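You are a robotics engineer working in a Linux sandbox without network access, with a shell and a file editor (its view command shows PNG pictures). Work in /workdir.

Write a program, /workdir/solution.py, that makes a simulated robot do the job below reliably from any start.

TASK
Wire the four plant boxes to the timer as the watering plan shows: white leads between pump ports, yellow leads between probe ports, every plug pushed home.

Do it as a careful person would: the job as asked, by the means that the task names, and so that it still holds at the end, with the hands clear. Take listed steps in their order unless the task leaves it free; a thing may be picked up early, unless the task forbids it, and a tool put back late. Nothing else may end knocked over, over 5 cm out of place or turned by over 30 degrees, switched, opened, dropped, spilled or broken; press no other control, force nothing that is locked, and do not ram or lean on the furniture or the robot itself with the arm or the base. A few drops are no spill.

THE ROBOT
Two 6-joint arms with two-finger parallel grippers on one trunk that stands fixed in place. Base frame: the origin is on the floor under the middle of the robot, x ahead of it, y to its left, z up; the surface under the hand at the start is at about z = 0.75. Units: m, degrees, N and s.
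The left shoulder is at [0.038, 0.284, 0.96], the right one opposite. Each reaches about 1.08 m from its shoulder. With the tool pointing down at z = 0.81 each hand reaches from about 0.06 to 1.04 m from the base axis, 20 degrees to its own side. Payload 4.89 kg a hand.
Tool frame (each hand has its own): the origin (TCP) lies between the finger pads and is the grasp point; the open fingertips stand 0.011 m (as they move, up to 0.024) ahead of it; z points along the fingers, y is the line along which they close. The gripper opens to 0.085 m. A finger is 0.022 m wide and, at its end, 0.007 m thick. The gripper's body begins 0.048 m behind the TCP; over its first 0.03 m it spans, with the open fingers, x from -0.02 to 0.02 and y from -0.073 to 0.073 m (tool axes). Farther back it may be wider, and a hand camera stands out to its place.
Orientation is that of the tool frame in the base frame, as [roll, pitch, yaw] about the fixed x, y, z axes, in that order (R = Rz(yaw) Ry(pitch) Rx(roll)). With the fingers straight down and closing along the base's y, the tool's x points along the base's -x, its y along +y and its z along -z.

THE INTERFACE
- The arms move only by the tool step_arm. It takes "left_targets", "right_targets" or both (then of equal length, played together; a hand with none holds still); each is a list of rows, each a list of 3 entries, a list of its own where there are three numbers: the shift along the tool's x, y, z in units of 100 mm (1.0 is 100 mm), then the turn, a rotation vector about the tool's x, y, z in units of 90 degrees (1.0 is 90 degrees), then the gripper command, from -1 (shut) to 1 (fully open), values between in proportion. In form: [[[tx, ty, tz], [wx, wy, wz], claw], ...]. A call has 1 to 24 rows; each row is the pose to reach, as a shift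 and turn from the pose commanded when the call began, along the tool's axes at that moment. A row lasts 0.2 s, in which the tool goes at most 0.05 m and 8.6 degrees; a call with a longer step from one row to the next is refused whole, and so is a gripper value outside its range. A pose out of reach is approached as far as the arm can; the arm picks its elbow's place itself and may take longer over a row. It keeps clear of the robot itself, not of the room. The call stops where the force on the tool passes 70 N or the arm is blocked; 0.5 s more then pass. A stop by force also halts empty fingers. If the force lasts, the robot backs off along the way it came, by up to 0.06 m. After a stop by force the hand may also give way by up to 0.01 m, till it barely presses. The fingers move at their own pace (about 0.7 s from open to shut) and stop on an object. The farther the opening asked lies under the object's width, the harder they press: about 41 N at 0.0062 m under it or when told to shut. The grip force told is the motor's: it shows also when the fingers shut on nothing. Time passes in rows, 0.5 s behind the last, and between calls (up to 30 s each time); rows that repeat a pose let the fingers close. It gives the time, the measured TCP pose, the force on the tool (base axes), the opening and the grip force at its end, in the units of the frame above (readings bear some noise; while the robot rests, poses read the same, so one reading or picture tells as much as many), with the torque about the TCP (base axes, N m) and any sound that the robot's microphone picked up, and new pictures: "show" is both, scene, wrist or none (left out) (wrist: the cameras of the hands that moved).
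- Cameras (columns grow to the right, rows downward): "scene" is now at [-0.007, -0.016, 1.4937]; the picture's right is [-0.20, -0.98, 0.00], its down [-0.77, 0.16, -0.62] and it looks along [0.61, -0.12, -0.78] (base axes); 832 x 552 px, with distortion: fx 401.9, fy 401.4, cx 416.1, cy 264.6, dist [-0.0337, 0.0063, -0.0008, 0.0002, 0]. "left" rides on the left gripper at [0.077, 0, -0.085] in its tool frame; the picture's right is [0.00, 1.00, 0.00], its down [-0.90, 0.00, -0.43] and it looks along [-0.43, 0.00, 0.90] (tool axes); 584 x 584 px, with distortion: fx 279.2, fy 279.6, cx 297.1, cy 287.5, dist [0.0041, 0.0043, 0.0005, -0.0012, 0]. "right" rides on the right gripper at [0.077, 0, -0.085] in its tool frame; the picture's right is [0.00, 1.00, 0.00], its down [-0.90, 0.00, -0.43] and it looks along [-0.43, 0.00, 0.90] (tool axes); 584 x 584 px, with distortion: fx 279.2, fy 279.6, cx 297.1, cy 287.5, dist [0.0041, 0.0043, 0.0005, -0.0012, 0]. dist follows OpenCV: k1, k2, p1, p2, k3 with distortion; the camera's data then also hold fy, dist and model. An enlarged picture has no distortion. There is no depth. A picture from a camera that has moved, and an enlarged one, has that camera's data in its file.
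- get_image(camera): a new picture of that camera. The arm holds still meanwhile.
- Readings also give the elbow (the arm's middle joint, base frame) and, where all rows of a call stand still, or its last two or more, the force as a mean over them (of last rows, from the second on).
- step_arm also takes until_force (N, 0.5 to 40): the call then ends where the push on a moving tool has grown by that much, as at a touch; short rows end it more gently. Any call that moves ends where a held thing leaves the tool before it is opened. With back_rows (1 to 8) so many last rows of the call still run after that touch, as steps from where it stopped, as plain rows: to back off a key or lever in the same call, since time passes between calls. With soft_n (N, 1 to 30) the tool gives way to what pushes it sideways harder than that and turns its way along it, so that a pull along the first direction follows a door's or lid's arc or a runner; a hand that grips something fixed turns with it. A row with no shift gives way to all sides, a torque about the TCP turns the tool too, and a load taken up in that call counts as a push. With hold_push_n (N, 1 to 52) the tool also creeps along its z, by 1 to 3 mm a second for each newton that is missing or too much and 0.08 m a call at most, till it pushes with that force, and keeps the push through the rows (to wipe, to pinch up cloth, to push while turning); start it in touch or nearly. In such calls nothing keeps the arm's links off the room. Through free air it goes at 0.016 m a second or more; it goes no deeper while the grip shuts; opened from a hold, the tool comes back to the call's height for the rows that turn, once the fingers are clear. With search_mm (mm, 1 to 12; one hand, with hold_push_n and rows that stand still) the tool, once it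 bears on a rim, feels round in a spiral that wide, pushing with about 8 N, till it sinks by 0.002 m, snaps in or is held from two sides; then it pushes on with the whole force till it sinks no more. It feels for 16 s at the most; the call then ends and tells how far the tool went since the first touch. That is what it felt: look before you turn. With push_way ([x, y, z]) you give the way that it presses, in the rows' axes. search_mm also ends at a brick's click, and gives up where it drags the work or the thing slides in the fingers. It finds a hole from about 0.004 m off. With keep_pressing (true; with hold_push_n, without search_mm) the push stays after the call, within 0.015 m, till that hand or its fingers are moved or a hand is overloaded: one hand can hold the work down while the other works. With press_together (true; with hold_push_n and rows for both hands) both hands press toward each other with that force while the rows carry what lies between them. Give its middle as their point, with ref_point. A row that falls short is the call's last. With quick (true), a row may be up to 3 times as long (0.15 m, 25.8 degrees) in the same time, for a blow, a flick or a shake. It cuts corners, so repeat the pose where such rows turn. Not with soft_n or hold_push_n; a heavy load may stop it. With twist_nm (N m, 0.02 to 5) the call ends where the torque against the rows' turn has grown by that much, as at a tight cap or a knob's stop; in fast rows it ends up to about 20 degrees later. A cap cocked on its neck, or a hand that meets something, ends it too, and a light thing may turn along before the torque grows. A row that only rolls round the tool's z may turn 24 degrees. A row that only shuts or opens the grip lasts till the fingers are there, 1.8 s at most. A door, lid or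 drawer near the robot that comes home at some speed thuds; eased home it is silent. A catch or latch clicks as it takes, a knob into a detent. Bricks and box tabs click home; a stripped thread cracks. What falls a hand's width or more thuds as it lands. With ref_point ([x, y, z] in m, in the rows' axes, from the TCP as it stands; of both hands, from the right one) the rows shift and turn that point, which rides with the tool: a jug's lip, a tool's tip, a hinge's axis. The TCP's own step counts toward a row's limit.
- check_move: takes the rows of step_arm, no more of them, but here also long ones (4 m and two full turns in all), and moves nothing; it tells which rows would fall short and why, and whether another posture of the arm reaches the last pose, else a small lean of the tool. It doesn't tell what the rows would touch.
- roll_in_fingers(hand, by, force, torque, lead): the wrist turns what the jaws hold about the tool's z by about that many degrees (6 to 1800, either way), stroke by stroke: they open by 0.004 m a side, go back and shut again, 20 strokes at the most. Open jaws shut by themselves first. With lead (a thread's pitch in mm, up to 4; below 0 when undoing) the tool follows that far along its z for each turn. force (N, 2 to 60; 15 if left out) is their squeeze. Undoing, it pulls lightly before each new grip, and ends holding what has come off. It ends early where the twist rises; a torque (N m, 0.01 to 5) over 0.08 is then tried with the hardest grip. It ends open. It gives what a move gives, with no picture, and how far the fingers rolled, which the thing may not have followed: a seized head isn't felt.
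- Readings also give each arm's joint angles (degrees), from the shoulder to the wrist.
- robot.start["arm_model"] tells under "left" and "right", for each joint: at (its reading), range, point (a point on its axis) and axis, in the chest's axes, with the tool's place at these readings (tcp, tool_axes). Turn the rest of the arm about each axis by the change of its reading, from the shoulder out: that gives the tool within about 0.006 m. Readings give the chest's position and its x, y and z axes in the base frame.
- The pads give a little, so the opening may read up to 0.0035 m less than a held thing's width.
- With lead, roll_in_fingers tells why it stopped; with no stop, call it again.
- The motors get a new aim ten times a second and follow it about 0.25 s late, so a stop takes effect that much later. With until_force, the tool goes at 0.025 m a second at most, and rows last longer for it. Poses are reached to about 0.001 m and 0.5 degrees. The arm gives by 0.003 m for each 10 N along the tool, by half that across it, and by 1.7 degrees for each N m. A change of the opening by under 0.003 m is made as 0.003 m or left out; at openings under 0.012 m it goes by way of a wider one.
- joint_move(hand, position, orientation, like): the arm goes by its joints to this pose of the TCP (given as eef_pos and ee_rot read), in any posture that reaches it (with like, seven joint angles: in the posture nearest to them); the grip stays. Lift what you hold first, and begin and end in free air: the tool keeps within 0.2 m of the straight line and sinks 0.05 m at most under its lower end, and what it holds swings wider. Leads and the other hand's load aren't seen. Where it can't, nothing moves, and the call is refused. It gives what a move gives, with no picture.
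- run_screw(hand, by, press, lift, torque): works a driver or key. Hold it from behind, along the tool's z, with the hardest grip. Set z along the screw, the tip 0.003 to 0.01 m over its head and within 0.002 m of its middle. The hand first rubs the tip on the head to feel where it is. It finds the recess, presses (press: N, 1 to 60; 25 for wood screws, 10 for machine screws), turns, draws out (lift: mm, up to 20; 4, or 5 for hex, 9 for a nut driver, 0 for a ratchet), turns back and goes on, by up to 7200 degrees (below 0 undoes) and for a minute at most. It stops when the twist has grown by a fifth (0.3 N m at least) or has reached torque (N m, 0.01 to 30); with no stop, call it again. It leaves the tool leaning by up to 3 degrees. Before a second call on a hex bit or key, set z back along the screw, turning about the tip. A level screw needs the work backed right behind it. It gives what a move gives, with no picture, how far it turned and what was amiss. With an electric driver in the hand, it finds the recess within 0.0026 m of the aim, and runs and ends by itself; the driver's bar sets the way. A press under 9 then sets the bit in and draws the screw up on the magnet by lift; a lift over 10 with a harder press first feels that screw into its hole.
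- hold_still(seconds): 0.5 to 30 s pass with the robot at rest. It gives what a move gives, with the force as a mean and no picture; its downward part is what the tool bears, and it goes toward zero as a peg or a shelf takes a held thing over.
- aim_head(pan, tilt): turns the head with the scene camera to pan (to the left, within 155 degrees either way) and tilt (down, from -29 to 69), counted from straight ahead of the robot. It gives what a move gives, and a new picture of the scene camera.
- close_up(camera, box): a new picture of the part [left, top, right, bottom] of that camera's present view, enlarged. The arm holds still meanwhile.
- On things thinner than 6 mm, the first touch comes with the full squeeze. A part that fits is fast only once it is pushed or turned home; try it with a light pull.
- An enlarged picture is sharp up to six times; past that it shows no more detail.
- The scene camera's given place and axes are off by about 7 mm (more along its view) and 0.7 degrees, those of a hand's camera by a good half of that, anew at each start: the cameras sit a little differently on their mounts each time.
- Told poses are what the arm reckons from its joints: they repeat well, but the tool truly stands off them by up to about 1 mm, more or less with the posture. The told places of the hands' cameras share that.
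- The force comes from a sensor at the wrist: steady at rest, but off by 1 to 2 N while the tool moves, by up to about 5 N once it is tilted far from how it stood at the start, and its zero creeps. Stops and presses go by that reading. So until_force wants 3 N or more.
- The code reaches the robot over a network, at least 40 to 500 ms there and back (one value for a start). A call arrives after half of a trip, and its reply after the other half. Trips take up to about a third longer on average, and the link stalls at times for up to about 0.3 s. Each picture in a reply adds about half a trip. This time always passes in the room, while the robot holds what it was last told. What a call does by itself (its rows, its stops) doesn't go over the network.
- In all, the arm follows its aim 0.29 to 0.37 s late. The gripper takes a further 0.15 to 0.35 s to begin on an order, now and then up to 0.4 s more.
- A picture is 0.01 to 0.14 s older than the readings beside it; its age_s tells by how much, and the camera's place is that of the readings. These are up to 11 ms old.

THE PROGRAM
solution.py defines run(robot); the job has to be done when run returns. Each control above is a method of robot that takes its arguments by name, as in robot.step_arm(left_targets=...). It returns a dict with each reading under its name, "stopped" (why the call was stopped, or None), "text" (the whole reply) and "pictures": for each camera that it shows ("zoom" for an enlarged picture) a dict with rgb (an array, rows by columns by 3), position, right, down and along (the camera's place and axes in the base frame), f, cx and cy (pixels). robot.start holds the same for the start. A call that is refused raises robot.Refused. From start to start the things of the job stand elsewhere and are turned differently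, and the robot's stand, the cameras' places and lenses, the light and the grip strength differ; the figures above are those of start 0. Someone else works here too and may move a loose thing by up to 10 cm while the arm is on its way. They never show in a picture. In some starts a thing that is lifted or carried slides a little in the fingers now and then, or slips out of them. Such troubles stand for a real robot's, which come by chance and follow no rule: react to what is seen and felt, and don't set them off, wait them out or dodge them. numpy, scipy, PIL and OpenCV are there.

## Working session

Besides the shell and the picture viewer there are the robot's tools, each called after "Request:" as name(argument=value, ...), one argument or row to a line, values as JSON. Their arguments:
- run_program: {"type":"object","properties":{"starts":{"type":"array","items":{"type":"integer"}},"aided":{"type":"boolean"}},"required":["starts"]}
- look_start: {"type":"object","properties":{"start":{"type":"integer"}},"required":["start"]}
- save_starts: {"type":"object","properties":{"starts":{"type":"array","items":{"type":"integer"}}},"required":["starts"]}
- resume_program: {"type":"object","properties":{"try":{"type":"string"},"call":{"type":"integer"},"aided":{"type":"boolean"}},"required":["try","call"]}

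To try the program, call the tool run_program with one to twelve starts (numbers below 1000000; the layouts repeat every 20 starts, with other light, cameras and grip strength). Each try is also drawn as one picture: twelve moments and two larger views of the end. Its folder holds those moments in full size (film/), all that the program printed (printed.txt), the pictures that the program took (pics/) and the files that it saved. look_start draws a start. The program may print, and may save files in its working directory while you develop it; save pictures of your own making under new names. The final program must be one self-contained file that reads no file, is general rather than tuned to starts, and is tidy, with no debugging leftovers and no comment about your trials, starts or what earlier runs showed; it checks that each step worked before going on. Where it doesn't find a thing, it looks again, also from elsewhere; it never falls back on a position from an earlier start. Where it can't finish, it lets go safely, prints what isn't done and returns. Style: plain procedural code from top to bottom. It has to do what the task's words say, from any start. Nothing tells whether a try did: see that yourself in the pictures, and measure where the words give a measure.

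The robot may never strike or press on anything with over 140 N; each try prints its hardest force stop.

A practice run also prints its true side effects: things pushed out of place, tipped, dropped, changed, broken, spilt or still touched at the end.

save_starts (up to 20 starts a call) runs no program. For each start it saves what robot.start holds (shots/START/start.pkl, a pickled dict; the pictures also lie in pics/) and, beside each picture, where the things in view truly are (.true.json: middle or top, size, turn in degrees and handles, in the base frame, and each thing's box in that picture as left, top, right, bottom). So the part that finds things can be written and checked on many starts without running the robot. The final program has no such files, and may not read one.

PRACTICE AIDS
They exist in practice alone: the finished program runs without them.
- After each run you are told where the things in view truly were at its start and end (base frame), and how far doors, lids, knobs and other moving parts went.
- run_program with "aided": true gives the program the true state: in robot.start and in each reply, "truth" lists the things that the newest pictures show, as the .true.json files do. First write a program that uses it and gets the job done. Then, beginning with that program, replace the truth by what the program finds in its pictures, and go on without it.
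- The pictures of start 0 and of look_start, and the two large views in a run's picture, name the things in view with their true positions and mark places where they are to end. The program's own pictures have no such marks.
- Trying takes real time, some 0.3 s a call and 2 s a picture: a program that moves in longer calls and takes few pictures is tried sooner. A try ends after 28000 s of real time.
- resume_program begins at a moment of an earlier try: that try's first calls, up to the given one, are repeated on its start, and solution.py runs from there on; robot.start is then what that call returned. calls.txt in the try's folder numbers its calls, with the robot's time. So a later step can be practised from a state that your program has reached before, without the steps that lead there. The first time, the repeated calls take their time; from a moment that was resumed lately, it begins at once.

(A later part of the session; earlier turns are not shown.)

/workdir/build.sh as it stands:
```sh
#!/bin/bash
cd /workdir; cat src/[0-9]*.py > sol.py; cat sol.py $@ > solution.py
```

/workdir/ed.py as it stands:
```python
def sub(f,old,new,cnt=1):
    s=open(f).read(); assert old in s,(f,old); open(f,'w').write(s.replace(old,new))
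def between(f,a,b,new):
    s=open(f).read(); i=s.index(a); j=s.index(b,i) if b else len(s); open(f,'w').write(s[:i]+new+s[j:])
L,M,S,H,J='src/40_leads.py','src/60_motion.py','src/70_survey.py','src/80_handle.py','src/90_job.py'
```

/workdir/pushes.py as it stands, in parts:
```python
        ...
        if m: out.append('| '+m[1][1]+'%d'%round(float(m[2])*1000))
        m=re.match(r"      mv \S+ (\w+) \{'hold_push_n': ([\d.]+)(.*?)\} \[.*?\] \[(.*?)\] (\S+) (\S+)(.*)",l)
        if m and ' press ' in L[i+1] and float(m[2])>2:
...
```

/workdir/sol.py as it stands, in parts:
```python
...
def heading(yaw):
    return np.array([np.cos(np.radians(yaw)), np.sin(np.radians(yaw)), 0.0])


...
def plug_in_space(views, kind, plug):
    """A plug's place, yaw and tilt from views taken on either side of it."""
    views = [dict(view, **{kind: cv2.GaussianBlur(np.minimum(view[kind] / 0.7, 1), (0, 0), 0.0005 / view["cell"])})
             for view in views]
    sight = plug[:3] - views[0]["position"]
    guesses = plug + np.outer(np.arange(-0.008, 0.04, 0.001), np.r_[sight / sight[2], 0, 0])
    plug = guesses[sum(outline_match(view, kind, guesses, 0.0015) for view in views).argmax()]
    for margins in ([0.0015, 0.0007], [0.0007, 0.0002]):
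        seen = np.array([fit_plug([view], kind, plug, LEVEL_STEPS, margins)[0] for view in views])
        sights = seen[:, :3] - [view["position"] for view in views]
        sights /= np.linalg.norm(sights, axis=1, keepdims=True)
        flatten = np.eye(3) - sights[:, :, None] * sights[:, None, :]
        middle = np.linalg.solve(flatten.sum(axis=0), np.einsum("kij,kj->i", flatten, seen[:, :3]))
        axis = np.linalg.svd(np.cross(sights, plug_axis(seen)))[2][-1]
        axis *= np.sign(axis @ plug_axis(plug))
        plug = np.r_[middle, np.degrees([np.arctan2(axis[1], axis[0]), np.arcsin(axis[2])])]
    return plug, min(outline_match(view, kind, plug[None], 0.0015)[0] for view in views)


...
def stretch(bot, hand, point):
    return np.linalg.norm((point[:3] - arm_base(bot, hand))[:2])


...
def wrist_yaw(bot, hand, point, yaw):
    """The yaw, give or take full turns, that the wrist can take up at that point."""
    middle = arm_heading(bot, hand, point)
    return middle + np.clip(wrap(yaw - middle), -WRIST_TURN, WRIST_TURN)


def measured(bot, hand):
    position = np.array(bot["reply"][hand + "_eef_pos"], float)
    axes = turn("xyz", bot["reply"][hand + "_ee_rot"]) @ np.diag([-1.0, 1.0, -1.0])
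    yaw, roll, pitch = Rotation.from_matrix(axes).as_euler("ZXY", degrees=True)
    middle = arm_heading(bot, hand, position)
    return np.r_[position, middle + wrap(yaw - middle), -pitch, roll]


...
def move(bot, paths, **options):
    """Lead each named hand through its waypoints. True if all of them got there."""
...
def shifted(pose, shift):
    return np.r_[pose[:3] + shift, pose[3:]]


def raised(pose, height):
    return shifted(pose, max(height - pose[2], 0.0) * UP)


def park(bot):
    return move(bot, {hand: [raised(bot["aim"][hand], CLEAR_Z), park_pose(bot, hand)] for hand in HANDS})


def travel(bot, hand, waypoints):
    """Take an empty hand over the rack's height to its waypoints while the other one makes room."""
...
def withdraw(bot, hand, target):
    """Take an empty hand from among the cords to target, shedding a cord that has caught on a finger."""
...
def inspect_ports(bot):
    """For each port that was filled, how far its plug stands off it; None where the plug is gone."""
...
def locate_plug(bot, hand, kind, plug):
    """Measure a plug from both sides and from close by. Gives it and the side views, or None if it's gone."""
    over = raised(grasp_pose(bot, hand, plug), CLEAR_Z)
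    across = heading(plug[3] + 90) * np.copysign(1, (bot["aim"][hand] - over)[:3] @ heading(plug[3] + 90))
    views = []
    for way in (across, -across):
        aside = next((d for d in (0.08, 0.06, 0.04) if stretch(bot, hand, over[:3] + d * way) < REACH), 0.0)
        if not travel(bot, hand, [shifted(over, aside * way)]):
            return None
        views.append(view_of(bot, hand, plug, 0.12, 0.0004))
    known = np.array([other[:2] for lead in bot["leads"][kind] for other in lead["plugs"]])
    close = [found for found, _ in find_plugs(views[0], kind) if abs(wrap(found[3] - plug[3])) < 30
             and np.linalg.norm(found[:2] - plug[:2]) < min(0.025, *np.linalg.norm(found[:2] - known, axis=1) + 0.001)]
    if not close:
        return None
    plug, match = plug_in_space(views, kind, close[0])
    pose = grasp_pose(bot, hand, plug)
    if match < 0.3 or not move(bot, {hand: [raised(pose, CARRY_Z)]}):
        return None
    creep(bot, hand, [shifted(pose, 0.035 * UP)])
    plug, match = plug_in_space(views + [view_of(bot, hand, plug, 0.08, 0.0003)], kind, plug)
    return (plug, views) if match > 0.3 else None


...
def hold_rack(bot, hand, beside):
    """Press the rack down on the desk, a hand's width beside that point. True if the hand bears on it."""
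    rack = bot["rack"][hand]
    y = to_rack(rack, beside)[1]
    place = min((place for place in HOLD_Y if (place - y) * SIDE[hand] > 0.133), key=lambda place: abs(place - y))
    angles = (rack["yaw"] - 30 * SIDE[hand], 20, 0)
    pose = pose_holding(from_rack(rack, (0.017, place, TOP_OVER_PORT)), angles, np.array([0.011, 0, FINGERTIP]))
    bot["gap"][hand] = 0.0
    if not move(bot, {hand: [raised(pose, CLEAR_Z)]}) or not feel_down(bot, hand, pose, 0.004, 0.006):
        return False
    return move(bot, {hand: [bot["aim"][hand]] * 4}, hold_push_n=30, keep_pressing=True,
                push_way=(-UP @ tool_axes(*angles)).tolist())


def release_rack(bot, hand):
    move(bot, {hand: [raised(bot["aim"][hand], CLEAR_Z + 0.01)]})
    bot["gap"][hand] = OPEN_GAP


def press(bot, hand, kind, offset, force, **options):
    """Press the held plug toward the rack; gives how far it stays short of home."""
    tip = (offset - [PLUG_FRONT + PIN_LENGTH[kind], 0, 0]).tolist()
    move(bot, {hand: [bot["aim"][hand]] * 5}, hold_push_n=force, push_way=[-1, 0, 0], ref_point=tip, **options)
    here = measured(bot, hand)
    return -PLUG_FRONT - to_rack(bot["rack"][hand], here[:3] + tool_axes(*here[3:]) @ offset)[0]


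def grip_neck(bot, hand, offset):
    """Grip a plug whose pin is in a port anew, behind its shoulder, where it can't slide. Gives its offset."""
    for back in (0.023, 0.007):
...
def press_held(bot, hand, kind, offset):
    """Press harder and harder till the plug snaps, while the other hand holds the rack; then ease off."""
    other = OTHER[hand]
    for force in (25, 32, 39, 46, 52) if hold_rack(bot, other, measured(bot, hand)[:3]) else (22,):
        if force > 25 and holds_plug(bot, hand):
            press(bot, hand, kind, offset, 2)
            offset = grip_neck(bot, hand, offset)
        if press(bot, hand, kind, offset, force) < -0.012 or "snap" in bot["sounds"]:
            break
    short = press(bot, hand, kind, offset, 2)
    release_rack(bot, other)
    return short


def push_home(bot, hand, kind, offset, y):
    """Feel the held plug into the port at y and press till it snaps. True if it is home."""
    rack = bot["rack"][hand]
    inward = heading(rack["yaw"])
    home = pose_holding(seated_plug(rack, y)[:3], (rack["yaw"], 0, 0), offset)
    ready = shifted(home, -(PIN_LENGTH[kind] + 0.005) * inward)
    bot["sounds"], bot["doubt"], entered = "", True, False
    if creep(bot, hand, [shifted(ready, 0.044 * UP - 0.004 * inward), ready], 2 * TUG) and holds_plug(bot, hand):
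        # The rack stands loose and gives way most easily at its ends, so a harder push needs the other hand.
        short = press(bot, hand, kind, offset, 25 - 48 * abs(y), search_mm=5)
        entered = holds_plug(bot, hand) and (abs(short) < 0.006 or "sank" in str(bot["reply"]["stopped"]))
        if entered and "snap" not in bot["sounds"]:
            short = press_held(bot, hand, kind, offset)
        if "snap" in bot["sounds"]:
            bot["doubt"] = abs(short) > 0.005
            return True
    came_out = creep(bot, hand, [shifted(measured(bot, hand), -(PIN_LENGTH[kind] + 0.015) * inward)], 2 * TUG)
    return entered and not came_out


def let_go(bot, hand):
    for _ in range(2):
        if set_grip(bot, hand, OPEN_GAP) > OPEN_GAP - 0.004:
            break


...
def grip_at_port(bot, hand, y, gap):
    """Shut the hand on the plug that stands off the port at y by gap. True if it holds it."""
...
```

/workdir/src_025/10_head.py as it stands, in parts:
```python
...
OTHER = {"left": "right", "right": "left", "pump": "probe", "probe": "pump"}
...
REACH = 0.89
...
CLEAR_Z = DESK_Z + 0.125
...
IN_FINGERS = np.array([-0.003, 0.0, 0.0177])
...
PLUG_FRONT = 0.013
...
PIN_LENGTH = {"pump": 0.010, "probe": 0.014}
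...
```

```bash
cd /workdir && python3 - <<'E'
from ed import *
sub(H,'''        aside = next((d for d in (0.08, 0.06, 0.04) if stretch(bot, hand, over[:3] + d * way) < REACH), 0.0)
        if not travel(bot, hand, [shifted(over, aside * way)]):
''','''        places = [over[:3] + aside * way for aside in (0.08, 0.06, 0.04)]
        place = next((place for place in places if stretch(bot, hand, place) < REACH), over[:3])
        if not travel(bot, hand, [np.r_[place, wrist_yaw(bot, hand, place, over[3]), over[4:]]]):
''')
sub(H,'hold_push_n=30, keep_pressing','hold_push_n=HOLD_FORCE, keep_pressing')
sub('src/10_head.py','TUG = 6\n','TUG = 6\nHOLD_FORCE = 45\n')
E
cat > b1.py <<'E'
global HOLD_FORCE
hand='right'; bot['gap'][hand]=0.0; HOLD_FORCE=48
print('RESULT',press_held(bot,hand,'pump',IN_FINGERS), bot['sounds'])
let_go(bot,hand); withdraw(bot,hand,raised(bot['aim'][hand],CLEAR_Z+0.03))
for hand,kind,y,HOLD_FORCE in (('right','probe',-0.259,48),('left','pump',0.259,30)):
    print('TEST',y,HOLD_FORCE)
    if grip_at_port(bot,hand,y,0.0) and hold_rack(bot,OTHER[hand],measured(bot,hand)[:3]):
        s0=press(bot,hand,kind,IN_FINGERS,2); off=grip_neck(bot,hand,IN_FINGERS)
        for f in (20,25,29,33,37,41,45):
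            s=press(bot,hand,kind,off,f); print('    holder',bot['reply'][OTHER[hand]+'_ft_force'],bot['reply'][OTHER[hand]+'_eef_pos'])
            if s<s0-0.005: break
        press(bot,hand,kind,off,2)
    release_rack(bot,OTHER[hand]); let_go(bot,hand); withdraw(bot,hand,raised(bot['aim'][hand],CLEAR_Z+0.03))
inspect_ports(bot); park(bot)
E
python3 xr.py $(ls runs/025_start11/state_*.pkl | tail -1) 11 b1.py; python3 -c "import solution"
```

```text
(no output)
```

Request:
resume_program(
  try="025_start11",
  call=403,
)

```text
start 11: the program ran to its end; ended at 1479 s after 64 calls; force stops 0; side effects: none; picture: runs/026_start11/film.png
truly, at the start (base frame, m): white pump lead middle [0.542, 0.353, 0.758]; white pump plug middle [0.517, 0.238, 0.761], turned 177.0 degrees; white pump plug middle [0.555, 0.237, 0.761], turned 177.0 degrees; white pump lead middle [0.592, 0.316, 0.758]; white pump plug middle [0.578, 0.433, 0.761], turned -3.0 degrees; white pump plug middle [0.616, 0.431, 0.761], turned -3.0 degrees; white pump lead middle [0.646, 0.349, 0.758]; white pump plug middle [0.621, 0.234, 0.761], turned 177.0 degrees; white pump plug middle [0.659, 0.232, 0.761], turned 177.0 degrees; white pump lead middle [0.696, 0.311, 0.758]; white pump plug middle [0.682, 0.428, 0.761], turned -3.0 degrees; white pump plug middle [0.72, 0.427, 0.761], turned -3.0 degrees; yellow probe lead middle [0.544, -0.238, 0.758]; yellow probe plug middle [0.525, -0.119, 0.761], turned 0.0 degrees; yellow probe plug middle [0.563, -0.119, 0.761], turned 0.0 degrees; yellow probe lead middle [0.596, -0.203, 0.758]
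truly, at the end (base frame, m): white pump lead middle [0.698, -0.035, 0.779]; white pump plug middle [0.761, 0.104, 0.786], turned -88.0 degrees; white pump plug middle [0.765, -0.167, 0.786], turned -90.0 degrees; white pump lead middle [0.669, 0.225, 0.774]; white pump plug middle [0.76, 0.135, 0.786], turned -91.0 degrees; white pump plug middle [0.757, 0.318, 0.785], turned -90.0 degrees; white pump lead middle [0.668, 0.039, 0.768]; white pump plug middle [0.763, -0.092, 0.786], turned -91.0 degrees; white pump plug middle [0.76, 0.164, 0.786], turned -87.0 degrees; white pump lead middle [0.696, 0.183, 0.777]; white pump plug middle [0.761, 0.074, 0.787], turned -88.0 degrees; white pump plug middle [0.758, 0.244, 0.786], turned -91.0 degrees; yellow probe lead middle [0.678, 0.139, 0.771]; yellow probe plug middle [0.76, 0.286, 0.786], turned -89.0 degrees; yellow probe plug middle [0.764, 0.014, 0.786], turned -89.0 degrees; yellow probe lead middle [0.674, -0.107, 0.776]
```

```bash
cd /workdir; grep -v '^ *$' runs/026_start11/printed.txt | grep -E "hold_push|press |TEST|RESULT|holder" | sed "s/{'hold_push_n': //" | cut -c1-150
```

```text
      mv 1340.3 left 48} [0.7888 0.0599 0.8350 -30.1 20.7 0.0000] [-8.5, 2.6, 42.2] 0.0 26.3   
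      mv 1342.3 right 25} [0.7502 -0.0923 0.8043 -0.0955 -1.3 -0.1999] [-24.0, -1.5, 4.5] 0.0116 36.2   
1342 c4  press right -> 0.0035
      mv 1344.2 right 2} [0.7499 -0.0923 0.8040 -0.0993 -0.4000 -0.1000] [-1.9, -0.5, 0.2] 0.0116 36.0   
1344 c5  press right -> 0.0035
      mv 1351.4 right 32} [0.7298 -0.0912 0.8028 -0.1895 -2.0 -0.2998] [-32.9, -1.8, 5.1] 0.008 35.6   
1351 c9  press right -> 0.0012
      mv 1353.3 right 39} [0.7302 -0.0913 0.8023 -0.0923 -2.2 -0.1999] [-38.7, -1.0, 5.5] 0.0084 36.1   
1353 c10  press right -> 0.0008
      mv 1355.1 right 46} [0.7350 -0.0915 0.8027 -0.0920 -2.3 -0.1998] [-40.0, -3.9, 6.0] 0.008 36.2   
1355 c11  press right -> -0.0040
      mv 1357.0 right 52} [0.7406 -0.0916 0.8032 -0.0874 -2.4 -0.2997] [-47.2, -4.2, 9.5] 0.008 35.9  HEARD snap 
1357 c12  press right -> -0.0095
      mv 1358.9 right 2} [0.7393 -0.0920 0.8032 -0.1000 -0.1000 0.0000] [-0.1, 0.1, -0.9] 0.008 35.9   
1359 c13  press right -> -0.0090
RESULT -0.00895308952769196             snap  
TEST -0.259 48
      mv 1387.7 left 48} [0.7885 -0.0489 0.8350 -30.2 20.6 0.0936] [-9.7, 4.9, 41.6] 0.0 25.9   
      mv 1389.6 right 2} [0.7545 -0.1996 0.8035 0.3000 -0.0000 -0.1000] [-2.8, -2.3, 0.8] 0.012 35.5   
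1390 c23  press right -> -0.0012
      mv 1396.8 right 20} [0.7335 -0.1996 0.8028 0.2028 -0.8000 -0.2000] [-21.2, -1.7, 3.6] 0.0064 33.9   
1397 c27  press right -> -0.0030
    holder [-9.3, 4.4, 46.9] [0.7884, -0.0489, 0.835]
      mv 1398.6 right 25} [0.7336 -0.1995 0.8027 0.2038 -1.1000 -0.2000] [-25.9, -2.8, 3.1] 0.0064 33.8   
1399 c28  press right -> -0.0030
    holder [-8.9, 4.7, 46.9] [0.7884, -0.0489, 0.835]
      mv 1400.5 right 29} [0.7338 -0.1996 0.8023 0.3042 -1.2 -0.2000] [-25.8, -2.7, 3.0] 0.0064 33.6   
1400 c29  press right -> -0.0032
    holder [-8.9, 4.7, 46.8] [0.7884, -0.0489, 0.835]
      mv 1402.3 right 33} [0.7351 -0.1996 0.8023 0.3049 -1.4 -0.1999] [-31.1, -1.7, 3.4] 0.0064 34.1   
1402 c30  press right -> -0.0044
    holder [-8.4, 4.2, 46.3] [0.7884, -0.0489, 0.835]
      mv 1404.2 right 37} [0.7385 -0.1996 0.8015 0.3049 -1.4 -0.1999] [-32.1, -2.3, 4.2] 0.0076 35.2   
1404 c31  press right -> -0.0078
    holder [-8.9, 5.1, 46.8] [0.7884, -0.0489, 0.835]
      mv 1406.1 right 2} [0.7384 -0.1996 0.8023 0.2000 -0.0000 -0.1000] [-1.9, -1.1, 0.3] 0.0076 35.3   
1406 c32  press right -> -0.0081
TEST 0.259 30
      mv 1433.5 right 30} [0.7894 0.1704 0.8351 29.8 20.7 -0.0935] [-4.1, -4.5, 27.7] 0.0 26.0   
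      mv 1435.3 left 2} [0.7540 0.3190 0.8023 0.0997 -0.2000 0.1000] [-3.9, 0.0, 1.0] 0.0116 35.1   
1435 c42  press left -> 0.0001
      mv 1446.2 left 20} [0.7293 0.3192 0.8013 0.0984 -0.9000 0.1000] [-19.2, -1.6, 2.7] 0.0072 34.6  HEARD snap 
1446 c49  press left -> -0.0049
    holder [-2.7, -3.6, 28.8] [0.7893, 0.1703, 0.8351]
      mv 1448.1 left 2} [0.7291 0.3190 0.8013 0.0997 -0.2000 0.1000] [-4.3, -1.1, 0.6] 0.0072 35.1   
1448 c50  press left -> -0.0050
```

```bash
cd /workdir && python3 - <<'E'
from ed import *
sub(H,'''    """Press the held plug toward the rack; gives how far it stays short of home."""
    tip = (offset - [PLUG_FRONT + PIN_LENGTH[kind], 0, 0]).tolist()
    move(bot, {hand: [bot["aim"][hand]] * 5}, hold_push_n=force, push_way=[-1, 0, 0], ref_point=tip, **options)
''','''    """Press the held plug toward the rack; gives how far it stays short of home."""
    tip = (offset - [PLUG_FRONT + PIN_LENGTH[kind], 0, 0]).tolist()
    pose, inward = bot["aim"][hand], heading(bot["rack"][hand]["yaw"])
    if "search_mm" not in options:
        # A plug that is loaded sideways binds in its port, so the hand gives way.
        felt = np.clip(bot["reply"][hand + "_ft_force"], -8, 8)
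        pose = shifted(pose, 0.0002 * (felt - felt @ inward * inward))
    move(bot, {hand: [pose] * 5}, hold_push_n=force, push_way=[-1, 0, 0], ref_point=tip, **options)
''')
sub(H,'''    for force in (25, 32, 39, 46, 52) if hold_rack(bot, other, measured(bot, hand)[:3]) else (22,):
''','''    held = hold_rack(bot, other, measured(bot, hand)[:3])
    for force in (25, 25, 32, 32, 39, 39, 46, 52) if held else (22,):
''')
sub('src/10_head.py','HOLD_FORCE = 45','HOLD_FORCE = 48')
E
cat > b1.py <<'E'
hand='right'; bot['gap'][hand]=0.0
print('RESULT',press_held(bot,hand,'pump',IN_FINGERS), bot['sounds'])
let_go(bot,hand); withdraw(bot,hand,raised(bot['aim'][hand],CLEAR_Z+0.03))
E
python3 xr.py $(ls runs/025_start11/state_*.pkl | tail -1) 11 b1.py; python3 -c "import solution"
```

```text
(no output)
```

Request:
resume_program(
  try="025_start11",
  call=403,
)

```text
start 11: the program ran to its end; ended at 1373 s after 20 calls; force stops 0; side effects: none; picture: runs/027_start11/film.png
truly, at the start (base frame, m): white pump lead middle [0.542, 0.353, 0.758]; white pump plug middle [0.517, 0.238, 0.761], turned 177.0 degrees; white pump plug middle [0.555, 0.237, 0.761], turned 177.0 degrees; white pump lead middle [0.592, 0.316, 0.758]; white pump plug middle [0.578, 0.433, 0.761], turned -3.0 degrees; white pump plug middle [0.616, 0.431, 0.761], turned -3.0 degrees; white pump lead middle [0.646, 0.349, 0.758]; white pump plug middle [0.621, 0.234, 0.761], turned 177.0 degrees; white pump plug middle [0.659, 0.232, 0.761], turned 177.0 degrees; white pump lead middle [0.696, 0.311, 0.758]; white pump plug middle [0.682, 0.428, 0.761], turned -3.0 degrees; white pump plug middle [0.72, 0.427, 0.761], turned -3.0 degrees; yellow probe lead middle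 [0.544, -0.238, 0.758]; yellow probe plug middle [0.525, -0.119, 0.761], turned 0.0 degrees; yellow probe plug middle [0.563, -0.119, 0.761], turned 0.0 degrees; yellow probe lead middle [0.596, -0.203, 0.758]
truly, at the end (base frame, m): white pump lead middle [0.696, -0.035, 0.779]; white pump plug middle [0.759, 0.104, 0.786], turned -88.0 degrees; white pump plug middle [0.761, -0.167, 0.786], turned -91.0 degrees; white pump lead middle [0.665, 0.224, 0.774]; white pump plug middle [0.758, 0.135, 0.786], turned -91.0 degrees; white pump plug middle [0.753, 0.317, 0.785], turned -87.0 degrees; white pump lead middle [0.667, 0.039, 0.768]; white pump plug middle [0.76, -0.093, 0.786], turned -90.0 degrees; white pump plug middle [0.758, 0.164, 0.786], turned -88.0 degrees; white pump lead middle [0.695, 0.183, 0.777]; white pump plug middle [0.759, 0.074, 0.787], turned -89.0 degrees; white pump plug middle [0.758, 0.244, 0.786], turned -91.0 degrees; yellow probe lead middle [0.677, 0.14, 0.771]; yellow probe plug middle [0.76, 0.286, 0.786], turned -89.0 degrees; yellow probe plug middle [0.762, 0.014, 0.786], turned -90.0 degrees; yellow probe lead middle [0.669, -0.107, 0.776]
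```

```bash
cd /workdir; d=$(ls -d runs/* | tail -1); echo $d; grep -v '^ *$' $d/printed.txt | grep -E "mv|press |TEST|RESULT|holder" | sed "s/{'hold_push_n': //" | cut -c1-150
```

```text
runs/027_start11
      mv 1338.6 left {'until_force': 4} [0.7890 0.0598 0.8350 -30.1 20.0 -0.0000] [-0.5, -1.0, 1.4] 0.0 28.9   touch
      mv 1340.3 left 48} [0.7888 0.0599 0.8350 -30.1 20.7 0.0000] [-8.5, 2.6, 42.2] 0.0 26.3   
      mv 1342.3 right 25} [0.7502 -0.0922 0.8043 -0.1932 -1.3 -0.2999] [-24.0, -3.6, 4.3] 0.012 36.2   
1342 c4  press right -> 0.0035
      mv 1344.2 right 25} [0.7525 -0.0921 0.8040 -0.0955 -1.3 -0.1999] [-20.1, -0.8, 0.1] 0.0116 35.5   
1344 c5  press right -> 0.0012
      mv 1346.0 right 2} [0.7522 -0.0922 0.8037 0.0000 -0.5000 -0.0000] [-1.2, 2.3, -0.5] 0.0116 35.7   
1346 c6  press right -> 0.0013
      mv 1352.8 right 32} [0.7315 -0.0916 0.8028 0.0028 -1.6 -0.1000] [-31.8, -1.7, 4.9] 0.008 36.4   
1353 c10  press right -> -0.0007
      mv 1354.7 right 32} [0.7316 -0.0916 0.8028 0.1000 -1.7 0.0000] [-32.0, -0.3, 3.6] 0.008 35.9   
1355 c11  press right -> -0.0007
      mv 1356.6 right 39} [0.7320 -0.0917 0.8030 0.1040 -2.3 -0.0999] [-40.2, -1.9, 3.0] 0.008 36.0   
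1357 c12  press right -> -0.0010
      mv 1358.5 right 39} [0.7320 -0.0918 0.8030 0.1962 -2.2 0.0999] [-37.3, 1.1, 2.4] 0.008 35.8   
1358 c13  press right -> -0.0010
      mv 1360.4 right 46} [0.7370 -0.0925 0.8053 0.1000 -2.2 -0.0000] [-40.3, -0.9, 5.1] 0.0084 35.2  HEARD snap 
1360 c14  press right -> -0.0060
      mv 1362.2 right 2} [0.7365 -0.0926 0.8058 0.0993 -0.2000 0.2000] [-1.7, 2.3, -4.0] 0.0084 35.6   
1362 c15  press right -> -0.0061
      mv 1364.6 left {} [0.7892 0.0580 0.8563 -30.1 20.0 0.0000] [-0.3, 0.0, 0.5] 0.0 29.0   
RESULT -0.006122152507123247               snap  
      mv 1372.3 right {'until_force': 6} [0.7374 -0.0939 0.9065 0.0990 -0.3000 0.2000] [0.9, 0.1, -0.2] 0.0196 0.1   
```

```bash
cd /workdir && python3 - <<'E'
from ed import *
sub(H,'raised(bot["aim"][hand], CLEAR_Z + 0.01)','raised(bot["aim"][hand], CLEAR_Z + 0.03)')
sub(L,'''np.linalg.solve(flatten.sum(axis=0), np.einsum("kij,kj->i", flatten, seen[:, :3]))''','''np.linalg.pinv(flatten.sum(axis=0)) @ np.einsum("kij,kj->i", flatten, seen[:, :3])''')
sub(H,'''True if it is home."""''','''True if the port holds it."""''')
E
./build.sh; cmp sol.py solution.py && python3 -c "import solution" && awk 'length>120' solution.py | wc -l; wc -l solution.py; grep -n "print\|open(\|pickle\|truth" solution.py; grep -n "#" solution.py | grep -v '"[.+# ]*",$' | cut -c1-150; rm -rf src_028; cp -r src src_028; ls runs | sed 's/.*start//' | sort -nu | tr '\n' ' '
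```

```text
0
1313 solution.py
1300:        print("Stopped, as the robot refused a call:", refusal)
1309:        print("Not done: no lead is plugged in, as the rack, its ports or its plan weren't seen.")
1311:        print("Not done:", ", ".join(missing) + ".")
1313:        print("All eight leads are plugged in as the plan shows.")
24:# The rack.
38:# The arms.
53:# The plan: where its board stands behind the rack, and its cells' spans right of a box's label.
70:# The leads. Lengths along a plug count from the middle of its body toward its pin.
83:# ---------------------------------------------------------------- geometry
135:# ---------------------------------------------------------------- seeing the rack and the plan
203:    shapes = np.array([[[".+#".index(mark) for mark in part] for part in line.split()]
288:# ---------------------------------------------------------------- seeing the leads
289:# A plug is (x, y, z, yaw, tilt): the middle of its body and the way its pin points.
511:# ---------------------------------------------------------------- moving
512:# A pose is (x, y, z, yaw, pitch, roll), with the angles as tool_axes takes them.
676:# ---------------------------------------------------------------- looking round
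798:        # A plug in a deep shadow still hides its hole.
898:# ---------------------------------------------------------------- handling a plug
899:# While a hand holds a plug, offset is the middle of the plug's body in the tool's frame.
1026:        # A plug that is loaded sideways binds in its port, so the hand gives way.
1068:        # The rack stands loose and gives way most easily at its ends, so a harder push needs the other hand.
1146:# ---------------------------------------------------------------- the job
1147:# A lead is a dict: its loose plugs, whether each was seen in the last survey,
1148:# and the port (by its y) that holds its other end, if any.
1158:            # The loose end can't be had where it lies, so the lead is lifted out by its other end.
1167:    # The plug that lies more in the open waits.
1201:    # A mate that is dragged along springs about and catches on rims, so it is lifted to a bare spot.
1274:    # Leads that cross the rack's middle go first, inner boxes before outer ones,
1275:    # so that no slack comes to lie on plugs that are still waiting.
0 1 2 3 4 5 6 7 8 9 10 11 12 13 14 16 18 21 22 23 25 26 27 28 29 30 31 32 33 34 35 36 37 38 39 40 44 45 47 49 51 52 54 60 61 62 63 66 68 69 70 71 72 73 77 
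```

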